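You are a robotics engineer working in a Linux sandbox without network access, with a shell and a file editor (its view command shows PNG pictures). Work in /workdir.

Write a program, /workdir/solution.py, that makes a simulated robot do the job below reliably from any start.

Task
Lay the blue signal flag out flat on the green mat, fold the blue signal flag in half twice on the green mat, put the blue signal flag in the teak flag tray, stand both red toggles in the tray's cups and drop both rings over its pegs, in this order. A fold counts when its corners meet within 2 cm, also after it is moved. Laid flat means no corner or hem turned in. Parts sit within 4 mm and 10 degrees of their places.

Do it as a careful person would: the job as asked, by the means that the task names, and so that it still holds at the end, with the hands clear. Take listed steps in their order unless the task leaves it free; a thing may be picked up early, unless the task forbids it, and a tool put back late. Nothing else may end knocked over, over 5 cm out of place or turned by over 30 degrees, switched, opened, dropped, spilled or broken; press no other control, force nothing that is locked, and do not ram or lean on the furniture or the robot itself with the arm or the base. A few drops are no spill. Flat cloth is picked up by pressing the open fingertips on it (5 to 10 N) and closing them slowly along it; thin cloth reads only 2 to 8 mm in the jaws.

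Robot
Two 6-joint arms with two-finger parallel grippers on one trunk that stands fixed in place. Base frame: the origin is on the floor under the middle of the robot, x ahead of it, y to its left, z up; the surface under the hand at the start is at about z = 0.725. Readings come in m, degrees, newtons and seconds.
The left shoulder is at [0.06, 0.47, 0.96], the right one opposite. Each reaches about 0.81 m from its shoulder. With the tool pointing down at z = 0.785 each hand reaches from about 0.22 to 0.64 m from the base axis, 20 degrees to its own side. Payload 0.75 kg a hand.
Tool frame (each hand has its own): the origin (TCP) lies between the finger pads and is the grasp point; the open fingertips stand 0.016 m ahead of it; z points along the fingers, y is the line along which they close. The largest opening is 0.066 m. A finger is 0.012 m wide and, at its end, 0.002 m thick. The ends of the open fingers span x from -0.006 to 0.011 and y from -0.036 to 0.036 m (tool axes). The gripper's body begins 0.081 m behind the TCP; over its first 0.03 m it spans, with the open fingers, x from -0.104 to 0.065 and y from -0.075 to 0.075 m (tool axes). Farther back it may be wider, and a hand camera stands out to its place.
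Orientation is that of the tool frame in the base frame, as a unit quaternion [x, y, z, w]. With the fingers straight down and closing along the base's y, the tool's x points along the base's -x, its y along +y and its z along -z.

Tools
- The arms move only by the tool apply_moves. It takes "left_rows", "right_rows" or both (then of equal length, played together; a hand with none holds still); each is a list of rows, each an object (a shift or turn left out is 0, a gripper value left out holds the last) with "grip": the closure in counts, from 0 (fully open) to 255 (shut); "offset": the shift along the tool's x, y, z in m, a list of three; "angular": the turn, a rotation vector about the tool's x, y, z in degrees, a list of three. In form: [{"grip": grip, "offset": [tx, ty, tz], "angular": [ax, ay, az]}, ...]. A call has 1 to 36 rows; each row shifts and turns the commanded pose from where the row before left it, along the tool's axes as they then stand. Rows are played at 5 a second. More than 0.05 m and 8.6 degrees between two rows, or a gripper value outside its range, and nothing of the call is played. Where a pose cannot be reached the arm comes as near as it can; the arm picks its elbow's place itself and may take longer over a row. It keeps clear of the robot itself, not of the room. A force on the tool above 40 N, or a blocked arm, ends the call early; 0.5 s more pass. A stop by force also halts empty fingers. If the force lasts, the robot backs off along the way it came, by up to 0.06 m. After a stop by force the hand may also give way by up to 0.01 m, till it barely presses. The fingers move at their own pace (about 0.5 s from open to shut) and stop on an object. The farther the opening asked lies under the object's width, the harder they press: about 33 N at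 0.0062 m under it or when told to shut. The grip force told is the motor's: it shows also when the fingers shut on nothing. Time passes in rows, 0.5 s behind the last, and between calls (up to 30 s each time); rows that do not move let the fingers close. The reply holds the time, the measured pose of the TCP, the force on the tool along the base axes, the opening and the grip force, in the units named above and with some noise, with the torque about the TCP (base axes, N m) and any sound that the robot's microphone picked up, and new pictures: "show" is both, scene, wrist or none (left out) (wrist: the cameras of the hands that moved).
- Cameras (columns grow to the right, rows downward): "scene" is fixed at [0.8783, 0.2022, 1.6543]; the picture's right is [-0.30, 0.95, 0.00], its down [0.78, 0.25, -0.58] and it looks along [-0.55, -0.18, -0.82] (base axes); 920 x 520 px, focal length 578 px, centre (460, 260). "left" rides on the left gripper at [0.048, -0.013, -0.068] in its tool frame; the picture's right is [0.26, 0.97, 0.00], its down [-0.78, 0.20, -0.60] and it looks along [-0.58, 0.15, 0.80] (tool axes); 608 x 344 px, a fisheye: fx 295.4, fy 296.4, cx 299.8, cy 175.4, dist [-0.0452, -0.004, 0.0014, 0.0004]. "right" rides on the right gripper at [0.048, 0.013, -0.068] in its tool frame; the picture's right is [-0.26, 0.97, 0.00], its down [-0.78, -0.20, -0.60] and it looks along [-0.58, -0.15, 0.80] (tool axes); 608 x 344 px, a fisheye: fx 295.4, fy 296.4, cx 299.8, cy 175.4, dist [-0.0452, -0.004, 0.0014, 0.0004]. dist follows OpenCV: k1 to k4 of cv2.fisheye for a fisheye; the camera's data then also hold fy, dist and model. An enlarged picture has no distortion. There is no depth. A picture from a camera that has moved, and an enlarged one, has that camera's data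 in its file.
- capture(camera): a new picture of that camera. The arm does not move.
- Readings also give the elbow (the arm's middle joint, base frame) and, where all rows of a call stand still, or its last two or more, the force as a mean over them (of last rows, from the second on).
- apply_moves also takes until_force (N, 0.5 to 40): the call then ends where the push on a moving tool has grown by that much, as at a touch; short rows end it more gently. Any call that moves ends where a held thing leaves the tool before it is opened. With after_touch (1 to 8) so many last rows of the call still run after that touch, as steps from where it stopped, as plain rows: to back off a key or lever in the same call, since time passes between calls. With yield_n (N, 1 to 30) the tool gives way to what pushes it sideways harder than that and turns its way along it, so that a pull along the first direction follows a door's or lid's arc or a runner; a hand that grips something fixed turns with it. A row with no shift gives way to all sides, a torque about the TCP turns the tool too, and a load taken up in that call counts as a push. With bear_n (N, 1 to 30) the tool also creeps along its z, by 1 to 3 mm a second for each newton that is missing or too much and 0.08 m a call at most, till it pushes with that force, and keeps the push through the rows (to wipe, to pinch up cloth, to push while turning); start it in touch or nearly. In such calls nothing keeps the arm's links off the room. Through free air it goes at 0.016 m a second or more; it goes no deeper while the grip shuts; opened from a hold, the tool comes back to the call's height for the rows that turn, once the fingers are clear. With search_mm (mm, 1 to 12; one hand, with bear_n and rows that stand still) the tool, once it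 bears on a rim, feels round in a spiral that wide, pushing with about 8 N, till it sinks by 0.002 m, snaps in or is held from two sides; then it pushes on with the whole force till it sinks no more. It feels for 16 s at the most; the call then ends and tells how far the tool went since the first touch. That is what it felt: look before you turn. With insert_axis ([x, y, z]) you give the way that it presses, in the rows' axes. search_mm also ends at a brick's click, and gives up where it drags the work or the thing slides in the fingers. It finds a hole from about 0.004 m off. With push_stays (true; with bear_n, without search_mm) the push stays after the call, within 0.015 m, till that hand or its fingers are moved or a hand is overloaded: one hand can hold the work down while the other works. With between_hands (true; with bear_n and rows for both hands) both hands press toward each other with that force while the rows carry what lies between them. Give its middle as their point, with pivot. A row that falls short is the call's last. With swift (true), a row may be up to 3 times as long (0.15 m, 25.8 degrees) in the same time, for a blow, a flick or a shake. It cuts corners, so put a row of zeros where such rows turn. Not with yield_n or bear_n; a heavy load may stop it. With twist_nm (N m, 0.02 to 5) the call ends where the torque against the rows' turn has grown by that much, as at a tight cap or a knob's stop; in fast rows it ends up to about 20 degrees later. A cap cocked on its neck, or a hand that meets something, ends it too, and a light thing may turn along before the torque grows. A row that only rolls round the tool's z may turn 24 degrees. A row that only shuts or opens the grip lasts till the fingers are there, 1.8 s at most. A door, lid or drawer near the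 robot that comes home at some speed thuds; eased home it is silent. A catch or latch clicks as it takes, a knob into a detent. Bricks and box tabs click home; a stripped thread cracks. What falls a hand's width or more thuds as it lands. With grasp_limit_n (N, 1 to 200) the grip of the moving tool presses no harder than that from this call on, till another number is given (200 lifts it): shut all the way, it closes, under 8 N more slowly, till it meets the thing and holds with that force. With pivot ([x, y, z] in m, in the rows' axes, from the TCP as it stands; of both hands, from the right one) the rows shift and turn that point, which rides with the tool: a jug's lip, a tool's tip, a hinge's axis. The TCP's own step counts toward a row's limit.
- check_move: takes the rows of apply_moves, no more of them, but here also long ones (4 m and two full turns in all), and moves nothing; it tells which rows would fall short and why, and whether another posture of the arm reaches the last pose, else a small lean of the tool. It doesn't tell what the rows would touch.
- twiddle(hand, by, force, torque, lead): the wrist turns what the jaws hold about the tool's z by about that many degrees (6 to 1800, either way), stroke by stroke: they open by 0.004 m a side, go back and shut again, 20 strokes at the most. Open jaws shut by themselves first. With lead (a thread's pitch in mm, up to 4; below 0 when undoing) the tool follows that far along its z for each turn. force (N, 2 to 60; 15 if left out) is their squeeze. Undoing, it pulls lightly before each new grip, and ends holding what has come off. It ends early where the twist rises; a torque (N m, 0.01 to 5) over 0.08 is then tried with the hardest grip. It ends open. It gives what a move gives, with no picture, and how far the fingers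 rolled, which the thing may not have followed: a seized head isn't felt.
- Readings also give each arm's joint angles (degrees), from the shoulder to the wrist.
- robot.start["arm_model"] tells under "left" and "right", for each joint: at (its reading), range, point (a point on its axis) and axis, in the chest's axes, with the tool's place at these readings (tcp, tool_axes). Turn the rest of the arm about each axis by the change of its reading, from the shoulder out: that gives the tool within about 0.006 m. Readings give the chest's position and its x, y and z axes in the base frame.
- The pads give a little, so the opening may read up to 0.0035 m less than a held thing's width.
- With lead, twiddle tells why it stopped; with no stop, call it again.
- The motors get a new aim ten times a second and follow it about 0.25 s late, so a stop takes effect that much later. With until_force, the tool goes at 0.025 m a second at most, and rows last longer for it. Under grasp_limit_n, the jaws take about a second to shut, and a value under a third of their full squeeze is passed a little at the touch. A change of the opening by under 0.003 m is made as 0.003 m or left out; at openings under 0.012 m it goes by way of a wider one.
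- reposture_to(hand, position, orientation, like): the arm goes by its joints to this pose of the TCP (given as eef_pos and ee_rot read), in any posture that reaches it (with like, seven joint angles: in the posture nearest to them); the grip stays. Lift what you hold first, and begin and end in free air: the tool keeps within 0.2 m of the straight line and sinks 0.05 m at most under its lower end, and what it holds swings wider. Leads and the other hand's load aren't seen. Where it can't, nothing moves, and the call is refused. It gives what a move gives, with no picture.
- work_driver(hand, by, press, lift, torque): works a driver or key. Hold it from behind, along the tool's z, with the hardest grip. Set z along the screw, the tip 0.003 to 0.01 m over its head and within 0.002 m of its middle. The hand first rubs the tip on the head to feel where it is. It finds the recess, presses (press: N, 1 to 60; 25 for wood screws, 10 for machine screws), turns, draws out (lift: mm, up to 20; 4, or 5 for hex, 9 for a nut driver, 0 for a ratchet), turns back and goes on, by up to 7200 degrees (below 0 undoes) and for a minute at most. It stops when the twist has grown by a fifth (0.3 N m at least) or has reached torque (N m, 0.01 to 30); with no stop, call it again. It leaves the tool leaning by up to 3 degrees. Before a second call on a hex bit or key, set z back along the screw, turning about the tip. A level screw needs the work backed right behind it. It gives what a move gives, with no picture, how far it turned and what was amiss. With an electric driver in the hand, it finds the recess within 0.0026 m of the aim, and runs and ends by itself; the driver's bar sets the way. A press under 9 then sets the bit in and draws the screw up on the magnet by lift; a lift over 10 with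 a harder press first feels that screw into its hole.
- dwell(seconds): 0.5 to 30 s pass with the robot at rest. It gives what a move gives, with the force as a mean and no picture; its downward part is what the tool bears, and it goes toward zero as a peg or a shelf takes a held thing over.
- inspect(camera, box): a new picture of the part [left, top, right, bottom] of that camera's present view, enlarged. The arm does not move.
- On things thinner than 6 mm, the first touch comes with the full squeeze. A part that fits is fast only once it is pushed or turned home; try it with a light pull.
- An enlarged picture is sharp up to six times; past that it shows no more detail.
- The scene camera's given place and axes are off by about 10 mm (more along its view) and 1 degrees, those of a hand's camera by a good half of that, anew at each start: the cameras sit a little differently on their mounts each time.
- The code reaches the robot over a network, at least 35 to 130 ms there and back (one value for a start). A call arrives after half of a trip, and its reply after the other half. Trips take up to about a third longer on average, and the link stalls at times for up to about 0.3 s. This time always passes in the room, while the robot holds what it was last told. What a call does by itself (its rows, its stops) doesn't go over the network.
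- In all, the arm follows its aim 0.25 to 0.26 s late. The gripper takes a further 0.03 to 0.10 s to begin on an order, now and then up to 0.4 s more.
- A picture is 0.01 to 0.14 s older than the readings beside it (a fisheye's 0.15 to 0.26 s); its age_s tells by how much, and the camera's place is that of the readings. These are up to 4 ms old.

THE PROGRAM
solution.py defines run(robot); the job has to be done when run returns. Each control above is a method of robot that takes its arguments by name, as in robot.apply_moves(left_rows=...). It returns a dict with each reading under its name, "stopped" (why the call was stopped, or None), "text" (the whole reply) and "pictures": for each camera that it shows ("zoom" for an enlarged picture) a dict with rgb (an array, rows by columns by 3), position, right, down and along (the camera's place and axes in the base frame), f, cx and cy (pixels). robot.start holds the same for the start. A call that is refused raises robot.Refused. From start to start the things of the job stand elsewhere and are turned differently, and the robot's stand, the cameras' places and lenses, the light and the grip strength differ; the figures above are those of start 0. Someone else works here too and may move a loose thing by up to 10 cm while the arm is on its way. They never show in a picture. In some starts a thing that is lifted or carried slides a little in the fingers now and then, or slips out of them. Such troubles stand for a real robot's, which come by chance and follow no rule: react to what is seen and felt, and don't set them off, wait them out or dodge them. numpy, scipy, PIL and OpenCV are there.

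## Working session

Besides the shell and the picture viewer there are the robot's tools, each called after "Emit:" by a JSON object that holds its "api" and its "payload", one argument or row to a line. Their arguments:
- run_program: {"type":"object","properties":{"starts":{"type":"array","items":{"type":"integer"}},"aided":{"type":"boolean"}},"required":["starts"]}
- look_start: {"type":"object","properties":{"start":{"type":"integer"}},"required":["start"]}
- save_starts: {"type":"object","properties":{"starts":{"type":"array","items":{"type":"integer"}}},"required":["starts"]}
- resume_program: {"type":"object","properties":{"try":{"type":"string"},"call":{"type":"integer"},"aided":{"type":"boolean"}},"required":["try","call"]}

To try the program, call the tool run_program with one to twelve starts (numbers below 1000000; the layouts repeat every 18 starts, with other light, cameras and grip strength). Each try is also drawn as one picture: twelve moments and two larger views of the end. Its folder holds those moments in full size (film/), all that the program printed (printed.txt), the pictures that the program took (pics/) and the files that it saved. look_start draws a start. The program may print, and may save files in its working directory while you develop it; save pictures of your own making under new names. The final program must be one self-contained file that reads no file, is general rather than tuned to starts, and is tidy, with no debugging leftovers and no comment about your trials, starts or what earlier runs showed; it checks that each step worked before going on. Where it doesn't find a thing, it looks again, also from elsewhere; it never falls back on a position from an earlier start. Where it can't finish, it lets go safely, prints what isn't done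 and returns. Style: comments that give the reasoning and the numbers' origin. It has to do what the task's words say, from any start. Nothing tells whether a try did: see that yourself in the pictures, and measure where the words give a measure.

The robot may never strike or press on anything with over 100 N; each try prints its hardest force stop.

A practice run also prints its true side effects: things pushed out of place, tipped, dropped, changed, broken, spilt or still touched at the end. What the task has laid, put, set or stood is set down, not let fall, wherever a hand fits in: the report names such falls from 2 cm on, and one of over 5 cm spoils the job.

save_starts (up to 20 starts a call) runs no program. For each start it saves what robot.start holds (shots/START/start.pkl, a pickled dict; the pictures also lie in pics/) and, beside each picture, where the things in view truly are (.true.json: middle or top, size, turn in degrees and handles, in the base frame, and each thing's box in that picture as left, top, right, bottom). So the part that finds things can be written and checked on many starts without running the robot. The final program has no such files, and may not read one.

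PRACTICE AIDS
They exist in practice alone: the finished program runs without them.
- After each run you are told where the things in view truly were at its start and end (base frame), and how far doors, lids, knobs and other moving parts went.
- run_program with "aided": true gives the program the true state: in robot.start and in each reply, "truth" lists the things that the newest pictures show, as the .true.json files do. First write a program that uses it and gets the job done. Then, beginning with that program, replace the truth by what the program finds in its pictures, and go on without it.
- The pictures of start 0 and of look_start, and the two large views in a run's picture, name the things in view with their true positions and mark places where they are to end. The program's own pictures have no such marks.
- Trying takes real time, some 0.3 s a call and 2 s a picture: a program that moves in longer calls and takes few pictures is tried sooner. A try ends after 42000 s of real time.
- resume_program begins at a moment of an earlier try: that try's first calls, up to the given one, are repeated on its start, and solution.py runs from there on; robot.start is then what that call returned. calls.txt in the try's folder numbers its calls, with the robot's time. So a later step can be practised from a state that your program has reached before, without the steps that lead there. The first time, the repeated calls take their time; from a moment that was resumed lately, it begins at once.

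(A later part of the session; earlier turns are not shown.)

View /workdir/dev/m.png

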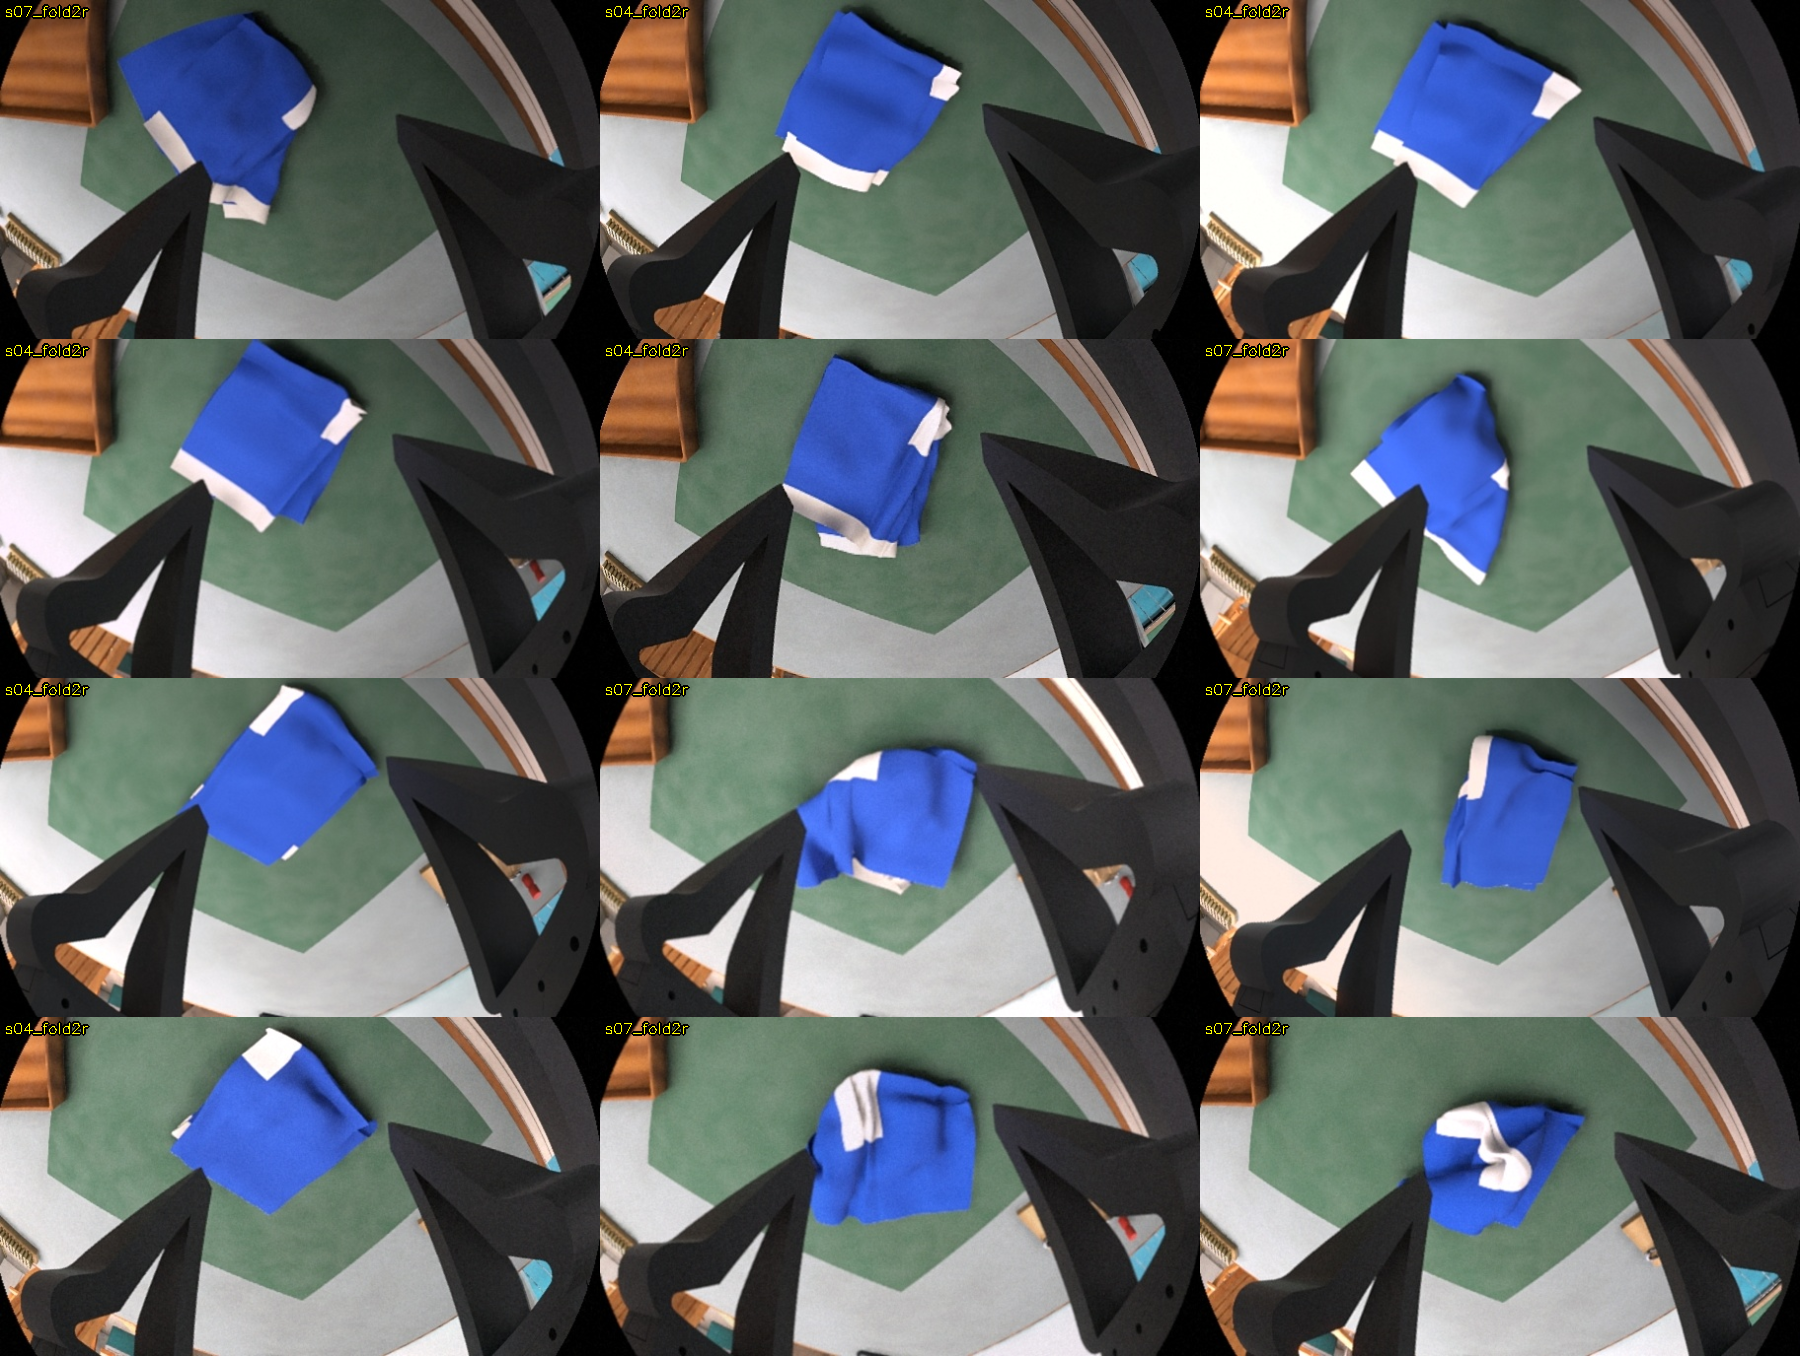

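```bash
cd /workdir; ls; ls src dev; wc -l src/*.py dev/xcommon.py dev/x10.py; cat dev/xcommon.py
```

```text
dev
pics
runs
shots
solution.py
src
start0
dev:
__pycache__
an12.py
beam.py
build.py
cal1.pkl
cal1.py
cal2.py
cal3.py
cal4.py
cal5.py
carve.py
col.py
devtools.py
fake.py
gaps.sh
hull.npy
last.sh
layouts.png
layouts.py
m.png
mont.py
plan2.py
r12.npy
replay.py
sheet.py
sheet0.png
sheet1.png
sheet2.png
sol.py
stiff.py
stiff2.py
vis.py
x1.py
x10.py
x2.py
x3.py
x4.py
x5.py
x6.py
x7.py
x8.py
x9.py
xcommon.py
xlib.py

src:
00_head.py
10_geom.py
20_arm.py
25_clear.py
30_calib.py
40_touch.py
   18 src/00_head.py
  215 src/10_geom.py
  238 src/20_arm.py
   36 src/25_clear.py
  183 src/30_calib.py
  102 src/40_touch.py
   75 dev/xcommon.py
   88 dev/x10.py
  955 total
V=START//18
FAKE=False
def corners(rig,off,stage=0):
    if FAKE and stage==1: return np.array([[.27,.19,TABLE],[.27,-.18,TABLE],[.57,-.18,TABLE],[.57,.19,TABLE]])
    if FAKE and stage==2: return np.array([[.425,.19,TABLE],[.425,-.18,TABLE],[.425,-.18,TABLE],[.425,.19,TABLE]])
    return np.c_[np.array(thing(rig.reply,'blue signal flag')[0]['own_corners'])[:,:2]+off,np.full(4,TABLE)]
def gaps(rig,tag):
    f=thing(rig.reply,'blue signal flag')
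    if not f: return
    f=f[0]; C=np.array(f['own_corners']); D=np.linalg.norm(C[:,None]-C,axis=2)*1000
    log('   GAPS',tag,'t',rig.reply['t'],C.tolist(),'open',f['lies_open'],'top',f['top_z'],'| 03',((C[3]-C[0])*1000).round(),'12',((C[2]-C[1])*1000).round(),'01',((C[1]-C[0])*1000).round(),'max',D.max().round())
VIEWS=[]
def pack(v): return dict(rgb=np.clip(v.rgb,0,255).astype(np.uint8),focal=v.focal,centre=v.centre,dist=v.dist,pose=v.pose)
def shot(rig,tag,c=(0.42,0.0),half=0.27):
    v=snap(rig,tag,c,half); VIEWS.append((tag,'scene',pack(v),thing(rig.reply,'blue signal flag'))); return v
def wrist(rig,arm,tag):
    v=rig.look(arm); keep(v,tag+arm.name[0]); VIEWS.append((tag,arm.name,pack(v),thing(rig.reply,'blue signal flag'))); return v
def viewpoint(arm,target,dist,yaw,lean):
    R=attitude(yaw,lean); d=R@unit([-0.36,arm.side*0.15,0.92]); return frame(R,target-d*dist-R@np.array([0.048,-arm.side*0.013,-0.068]))
def park(a): return frame(attitude(0),[0.27,a.side*0.42,0.93])
def check(paths,tag):
    for a,P in paths.items():
        q=a.joints; out=[]
        for T in P:
            q,ok=a.solve(T,q); out.append(f"{a.stretch(T):.3f}{'' if ok else '!!'}({np.degrees(q[3]):.0f},{np.degrees(q[4]):.0f},{np.degrees(q[5]):.0f})p{platform_gap(T)*1000:.0f}")
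        log('   reach',tag,a.name[0],*out)
    if len(paths)==2: log('   handgap',[round(hand_gap(A,B)*1000) for A,B in zip(*paths.values())])
def release(rig,arms,way):
    rig.hold(arms,1,jaws={a:0.02 for a in arms})
    rig.move({a:[shifted(a.pose,way*0.04+UP*0.012),shifted(a.pose,way*0.045+UP*0.07)] for a in arms},0.08)
def run(robot):
    try: run2(robot)
    finally: pickle.dump(VIEWS,open('views.pkl','wb'))
def rel(rig,tag,w,off,bar):
    """corners relative to the hands: behind the bar, across, height"""
    f=thing(rig.reply,'blue signal flag')
    if not f: return
    C=np.array(f[0]['own_corners'])+np.r_[off,0]; m=np.mean([tips_of(a.pose) for a in rig.arms],axis=0)
    a,b=[tips_of(a.pose) for a in rig.arms]; u=unit((a-b)*[1,1,0]); back=np.cross(u,UP)
    if back[0]<0: back=-back
    log(f"   REL {tag:10s} x{m[0]:.3f} h{(a[2]-TABLE)*1000:.0f},{(b[2]-TABLE)*1000:.0f} back",((C-m)@back*1000).round(),'across',((C-m)@u*1000).round(),'z',((C[:,2]-TABLE)*1000).round(),rig.reply['stopped'] or '')
def rolled(T,r):
    ax=unit(np.cross(T[:3,1],UP)); return tips_at(tips_of(T),turn(ax*(np.radians(r)-np.arcsin(T[2,1])))@T[:3,:3])
def rock(rig,rolls,F,rows=2):
    rig.run({a:a.line([rolled(a.pose,r)],[rows]) for a,r in rolls.items()},rest=1,push={a:-UP*F for a in rolls})
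def vfit(rig,arms,F):
    d={}
    for r in (1.8,-1.8):
        rock(rig,{a:r for a in arms},F)
        for a in arms: d.setdefault(a,[]).append((slope(a),tips_of(a.pose)[2]))
    v={a:(p[0][0]+p[1][0])/2-(p[0][1]-p[1][1])/0.068 for a,p in d.items()}
    log('   VFIT',[f'{a.name[0]} {np.degrees(x):.2f}' for a,x in v.items()])
    rock(rig,{a:np.degrees(x) for a,x in v.items()},F); return v
def let_up(rig,arms):
    rig.run({a:[a.joints]*2 for a in arms},push={a:-UP*1.0 for a in arms})
    rig.move({a:[shifted(a.pose,UP*0.004),shifted(a.pose,UP*0.008),shifted(a.pose,UP*0.035)] for a in arms},0.1)
def flatten(rig,mat,off,x0=0.27):
    L,R=rig.arms
    C=corners(rig,off); my=mat.place[1]
    eL=unit(C[3]-C[0]); eR=unit(C[2]-C[1]); s=0.135; F=6
    pL=C[0]+s*eL+0.012*np.cross(eL,UP); pR=C[1]+s*eR-0.02*np.cross(eR,UP)
    G={L:tips_at(pL,attitude(bearing(eL)-90,10)),R:tips_at(pR,attitude(bearing(eR)+90,10))}
    rig.move(lifted(G,0.08),0.22)
    press(rig,G,F,within=0.004)
    iL=(tips_of(L.pose)-C[0])@np.cross(eL,UP); iR=-(tips_of(R.pose)-C[1])@np.cross(eR,UP)
    def spread(W): return {L:tips_at([x0+s,my+W/2-iL,TABLE],attitude(-90,10)),R:tips_at([x0+s,my-W/2+iR,TABLE],attitude(90,10))}
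    drag(rig,spread(0.366),F); gaps(rig,'drag')
    let_up(rig,rig.arms); gaps(rig,'FLAT')
def rel(rig,tag,off):
    f=thing(rig.reply,'blue signal flag')
    if not f: return
    C=np.array(f[0]['own_corners'])+np.r_[off,0]; m=np.mean([tips_of(a.pose) for a in rig.arms],axis=0)
    a,b=[tips_of(a.pose) for a in rig.arms]; u=unit((a-b)*[1,1,0]); back=np.cross(u,UP)
    if back[0]<0: back=-back
    log(f"   REL {tag:10s} x{m[0]:.3f} h{(a[2]-TABLE)*1000:.0f},{(b[2]-TABLE)*1000:.0f} back",((C-m)@back*1000).round(),'across',((C-m)@u*1000).round(),'z',((C[:,2]-TABLE)*1000).round(),rig.reply['stopped'] or '')
```

```bash
cd /workdir; cat dev/x10.py; cat src/40_touch.py
```

```text
def lay(rig,bar,st,l,e,w,sw,D,off,tag,t,t_end):
    def S(s,h): return (e-w*(D-s),h,sw,t+(t_end-t)*s/D)
    P=bar.path([S(0,l+0.03)]); check(P,'start'); rig.move(P,0.12,rest=3); rel(rig,'hang',off)
    P=bar.path([S(*x) for x in st]); check(P,'fling')
    rig.run({a:a.line(p,[1]*len(p)) for a,p in P.items()},swift=True,free=False)
    rel(rig,tag,off); gaps(rig,tag)
def grab(rig,G,F,off,ends,axis,stage,v=False,clear=0.005):
    """ends[arm]: corner index lists on both sides"""
    arms=list(G); todo=arms
    for k in range(3):
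        press(rig,{a:G[a] for a in todo},F,clear=clear if k==0 else 0.012)
        aims=vfit(rig,todo,F) if v and k==0 else None
        pinch(rig,todo,F,aims); gaps(rig,'shut'); C=corners(rig,off,stage)
        bad=[]
        for a in arms:
            d=[abs((C[i].mean(0)-tips_of(a.pose))@axis) for i in ends[a]]
            log('   PINCH',stage,k,a.name[0],'w',a.width,'d',np.round(np.array(d)*1000))
            if a in todo and (a.width<0.001 or (abs(d[0]-d[1])>0.02 and stage==1)): bad.append(a)
        if not bad or FAKE: return
        for a in bad: wrist(rig,a,'bad')
        todo=bad
        stroke(rig,todo,[[0.014,0.028,0.04,0.052,0.066]],F); let_up(rig,todo); C=corners(rig,off,stage); gaps(rig,'undone')
        for a in todo:
            if stage==1:
                m=np.mean([C[i].mean(0) for i in ends[a]],axis=0); G[a]=shifted(G[a],axis*((m-tips_of(G[a]))@axis))
def run2(robot):
    rig=Rig(robot); L,R=rig.arms
    mat=load_cal(rig,f'/workdir/runs/010_start{START}/cal.pkl'); rig.scene_view=View(robot.start['pictures']['scene'],rig.scene)
    off=mat.place[:2]-thing(robot.start,'green mat')[0]['top'][:2]; my=mat.place[1]
    geo,f,g,ccw,dn,vf,tr=[('B',1,1,0,.122,0,'fr'),('B',2,2,0,.108,1,'nr'),('B',3,2,0,.122,1,'fr'),('B',2,1,0,.108,0,'nr'),('A',1,2,0,.112,0,'fr'),('A',2,1,0,.112,1,'nr'),
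                          ('B',1,2,1,.108,0,'nr'),('B',2,1,1,.122,1,'nr'),('B',3,1,1,.108,1,'nr'),('B',2,2,1,.122,0,'nr'),('A',3,1,1,.112,0,'nr'),('A',2,2,1,.112,1,'nr')][V%12]
    log('mode',geo,f,g,'ccw' if ccw else 'cw',dn,vf,tr)
    flatten(rig,mat,off)
    # fold 1
    C=corners(rig,off,1); mL=(C[0]+C[3])/2; mR=(C[1]+C[2])/2; u=unit(mL-mR); way=np.cross(UP,u)
    inset=0.02; bias=0.003
    G={L:tips_at(mL-inset*u-bias*way,attitude(bearing(-u),0)),R:tips_at(mR+inset*u-bias*way,attitude(bearing(u),0))}
    grab(rig,G,10,off,{L:([0],[3]),R:([1],[2])},way,1)
    G={L:shifted(G[L],u*0.0015),R:shifted(G[R],-u*0.0015)}
    bar=Bar(G,way); sw=wrapped(180-bearing(way)); l=0.117; w=np.array([-1,0]); D=0.235
    ex,t,te=(0.345,40,32) if geo=='B' else (0.325,25,15); e=np.array([ex,my])
    rig.move(bar.path([(bar.middle,0.04),(bar.middle,l+0.03)]),0.1)
    st={1:[(0.09,l-0.005),(0.175,0.04),(0.21,0.018),(0.228,0.013),(D,0.012)],2:[(0.09,l-0.005),(0.175,0.06),(0.21,0.04),(0.228,0.025),(D,0.014)],3:[(0.11,l-0.01),(0.19,0.05),(0.22,0.028),(D,0.014)]}[f]
    lay(rig,bar,st,l,e,w,sw,D,off,'L1',t,te)
    release(rig,[L,R],at(w,0)*0.5); gaps(rig,'FOLD1'); log('plat',[platform_gap(a.pose) for a in rig.arms])
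    rig.move({a:shifted(a.pose,[0.04,a.side*0.1,0.08]) for a in rig.arms},0.2); shot(rig,'fold1')
    # fold 2
    far,near=(L,R) if ccw else (R,L); sg=1 if ccw else -1
    C=corners(rig,off,2)
    if FAKE: C[:,0]=ex+0.105
    mL=(C[0]+C[3])/2; mR=(C[1]+C[2])/2; u=unit(mL-mR); a0=np.cross(u,UP); hem=(mL+mR)/2
    hem=hem+a0*(np.sort((C-hem)@a0)[1:3].mean())
    pf=hem-a0*0.018; pn=hem-a0*dn
    lf=9 if geo=='B' else 2; ln=lf+24+(0.122-dn)*400
    G={far:tips_at(pf,attitude(bearing(a0),lf)),near:tips_at(pn,attitude(bearing(a0),ln))}
    check({a:[T] for a,T in G.items()},'pinch2')
    rig.move({far:shifted(G[far],UP*0.07+u*sg*0.1),near:shifted(G[near],UP*0.07-u*sg*0.1)},0.2,jaws={L:JAW,R:JAW})
    rig.move(lifted(G,0.06),0.15)
    grab(rig,G,10,off,{a:([0,3],[1,2]) for a in G},u,2,vf,0.012)
    for a in rig.arms: wrist(rig,a,'shut2')
    bar=Bar(G,u*sg); sw=wrapped(180-8*sg-bearing(u*sg)); w=heading(180-8*sg)[:2]; l=0.145; e=np.array([0.31,0.045*sg]); m=bar.middle[:2]; mm=np.array([0.37,0.04*sg])
    st=[(m,0.04),(mm,l+0.02)]+[(mm+(0.02*k,-0.002*k*sg),l+0.03,sw*k/4,5*k,0) for k in range(1,5)]
    P=bar.path(st); check(P,'f2')
    rig.move(P,0.1); gaps(rig,'swung'); log(rig.reply['stopped'])
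    st={1:[(0.10,l-0.005),(D-0.012,0.052),(D-0.005,0.025),(D,0.014)],2:[(0.10,l-0.005),(0.19,0.06),(0.22,0.03),(D,0.014)]}[g]
    lay(rig,bar,st,l,e,w,sw,D,off,'L2',27,0)
    release(rig,[L,R],at(w,0)*0.5); gaps(rig,'FOLD2')
    mid=at(e-0.055*w,TABLE)
    rig.move({L:[shifted(L.pose,[0.03,0.1,0.08]),park(L)],R:[shifted(R.pose,[0.03,-0.1,0.08]),viewpoint(R,mid,0.27,50,0)]},0.22,jaws={L:JAW,R:JAW},rest=1); v=wrist(rig,R,'fold2')
    if FAKE: Q=mid+np.array([[-.09,-.07,0],[.09,-.07,0],[.09,.07,0],[-.09,.07,0]])
    else:
        p=Plan(v,mid,np.array([0.15,0.14]),TABLE+0.004); rgb=smooth(p.rgb); m=is_blue(rgb)|((rgb.min(2)>120)&(np.abs(apply(inverse(mat.pose),p.points)[...,:2])<MAT/2-0.004).all(2))
        m=blobs(opened(m,2))[0]; Q=cv2.boxPoints(cv2.minAreaRect(p.points[m][:,:2].astype(np.float32))); log('quarter',Q.tolist())
        Q=np.c_[Q,np.full(4,TABLE)]
    def corner(sx,sy): return Q[np.argmax(Q[:,0]*sx+Q[:,1]*sy)]
    nr,nl,fr,fl=corner(-1,-1),corner(-1,1),corner(1,-1),corner(1,1)
    t=thing(robot.start,'teak flag tray inside'); t=t[0]['top'][:2] if t else (0.408,-0.359); tc=at(np.array(t)+off,0.731); ty=24
    A=heading(ty); Lf=heading(ty+90)
    def go(stations,R0,pull0,speed=0.07):
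        P=[tips_at(p,turn(UP*np.radians(wrapped(b-pull0)))@R0) for p,b in stations]; check({R:P},'carry'); rig.move({R:P},speed)
    c,opp,n1,n2=(nr,fl,fr,nl) if tr=='nr' else (fr,nl,nr,fl)
    b=unit(unit(n1-c)+unit(n2-c)); T=tips_at(c+b*0.03,attitude(bearing(b),0)); check({R:[T]},'wedge'); rig.move({R:shifted(T,UP*0.08)},0.2)
    press(rig,{R:T},5,clear=0.02,within=0.003); pinch(rig,[R],5); gaps(rig,'shut3'); wrist(rig,R,'shut3')
    diag=unit(0.18*A+0.14*Lf) if tr=='nr' else unit(0.14*A+0.18*Lf); end=tc-0.082*A-0.085*Lf; p0=tips_of(T); pull0=bearing(c-opp); pe=bearing(-diag)
    go([(p0+UP*0.02,pull0),(at(tc+0.06*A+0.16*Lf,0.785),ty-100),(at(tc+0.065*A+0.05*Lf,0.785),ty-100)],T[:3,:3],pull0); gaps(rig,'mid'); shot(rig,'mid',(0.42,-0.15))
    go([(at(end+0.12*diag,0.77),pe),(end+UP*0.008,pe)],T[:3,:3],pull0)
    gaps(rig,'in'); rig.hold([R],1,jaws={R:0.025}); rig.move({R:shifted(R.pose,UP*0.08)},0.08)
    rig.move({R:viewpoint(R,tc,0.28,ty,-10)},0.22,jaws={R:JAW},rest=2); gaps(rig,'TRAY'); wrist(rig,R,'tray')
# ---------------------------------------------------------------- handling cloth

def lifted(poses, height):
    return {arm: shifted(T, UP * height) for arm, T in poses.items()}


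def resting(T):
    """The pose raised so that the lowest edge of leaning fingertips is where their middle was."""
    return shifted(T, -UP * min(x * T[2, 0] for x in (-0.0035, 0.0085)))


def press(rig, goals, force, opening=JAW, clear=0.005, within=0.0012):
    """Set the fingertips down on their goals, from so far above, and bear on them."""
    goals = {arm: resting(T) for arm, T in goals.items()}
    rig.move(lifted(goals, clear + 0.025), 0.2, jaws={arm: opening for arm in goals})
    rig.move(lifted(goals, clear), 0.05, free=False)
    logarm(rig,'down',lifted(goals,clear))
    rig.settle(lifted(goals, clear), within, tries=3, level=True)
    rig.move(lifted(goals, 0.0005), 0.03, free=False)
    logarm(rig,'touch',goals)
    bear(rig, {arm: force for arm in goals})
    logarm(rig,'bear',goals)


def bear(rig, forces):
    """Push straight down until each hand feels its force."""
    asked = dict(forces)
    for _ in range(4):
        rig.run({arm: [arm.joints] * 2 for arm in forces}, rest=1,
                push={arm: -UP * f for arm, f in asked.items()})
        # On the way down the joints' friction adds about 2 N to the reading.
        felt = {arm: arm.force[2] - 2.0 for arm in forces}
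        log('   felt',[round(f,1) for f in felt.values()],[round(f,1) for f in asked.values()])
        if all(-0.2 < felt[arm] / f - 1 < 0.7 for arm, f in forces.items()):
            return
        for arm, f in forces.items():
            asked[arm] = np.clip(asked[arm] + 0.5 * (f - felt[arm]), 0.6 * f, 1.6 * f)


def slope(arm):
    """How far the line between the fingertips is off level, in radians."""
    return np.arcsin(arm.pose[2, 1])


def levelling(arm, aim=0.0):
    """The command that brings the slope to its aim by the wrist alone and leaves it at ease."""
    T, axes, _ = arm.chain(arm.joints + arm.offsets)
    step = np.linalg.solve(axes[3:].T, (aim - slope(arm)) * unit(np.cross(T[:3, 1], UP)))
    lead = step + STICTION[3:] * np.clip(step / 0.003, -1, 1)
    return np.r_[arm.command[:3], (arm.joints + arm.bend(arm.joints, arm.push))[3:] + lead]


def stroke(rig, arms, openings, force, aims=None):
    """Slide the bearing fingertips through these openings, in stages, levelling as they go."""
    for stage in openings:
        for _ in range(3):
            commands = {arm: [levelling(arm, aims[arm] if aims else 0.0)] * len(stage) for arm in arms}
            reply = rig.play(commands, {arm: [255 * (1 - w / JAW) for w in stage] for arm in arms})
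            log('   stroke',stage,[f"{a.name[0]} {np.degrees(slope(a)):.2f} z{(tips_of(a.pose)[2]-TABLE)*1000:.1f} F{a.force[2]:.0f} w{a.width*1000:.1f}" for a in arms],(reply['stopped'] or '')[:60])
            if not reply["stopped"]:
                break
            # The cloth creeping under the pads can read as a slip, which ends the call and the push.
            for arm in arms:
                arm.push = np.zeros(3)
            stage = stage[-1:] if len(stage) < 3 else [w for w in stage if w < max(a.width for a in arms)] or stage[-1:]
            bear(rig, {arm: force for arm in arms})


SHUTTING = [[JAW], [0.060], [0.053], [0.043], [0.03, 0.016, 0, 0]]


def pinch(rig, arms, force, aims=None):
    """Shut the jaws along the cloth. Steps of 12 mm are slow enough and keep the grip firm."""
    stroke(rig, arms, SHUTTING, force, aims)


def drag(rig, goals, force, speed=0.05):
    """Slide the bearing fingertips to new places; the cloth goes with them."""
    push = {arm: force * (0.5 * unit((tips_of(T) - tips_of(arm.pose)) * [1, 1, 0]) - UP)
            for arm, T in goals.items()}
    rig.move({arm: tips_at(at(tips_of(T), tips_of(arm.pose)[2]), T[:3, :3])
              for arm, T in goals.items()}, speed, push=push)
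    logarm(rig,'drag',goals)


class Bar:
    """The hands that hold one fold, moved as if they were joined by a bar."""

    def __init__(self, poses, way):
        self.poses, self.way = poses, way
        self.middle = at(np.mean([tips_of(T) for T in poses.values()], axis=0), TABLE)

    def at(self, xy, height, swing=0.0, tilt=0.0, lean=0.0):
        """Poses with the bar swung about the vertical, and the fingers tilted to trail."""
        R = turn(UP * np.radians(swing)) @ turn(np.cross(UP, self.way) * np.radians(tilt))
        move = frame(R, at(xy, TABLE + height)) @ frame(np.eye(3), -self.middle)
        more = turn([0, -np.radians(lean), 0])
        return {arm: move @ tips_at(tips_of(T), T[:3, :3] @ more) for arm, T in self.poses.items()}

    def path(self, stations):
        poses = [self.at(*s) for s in stations]
        return {arm: [p[arm] for p in poses] for arm in self.poses}
```

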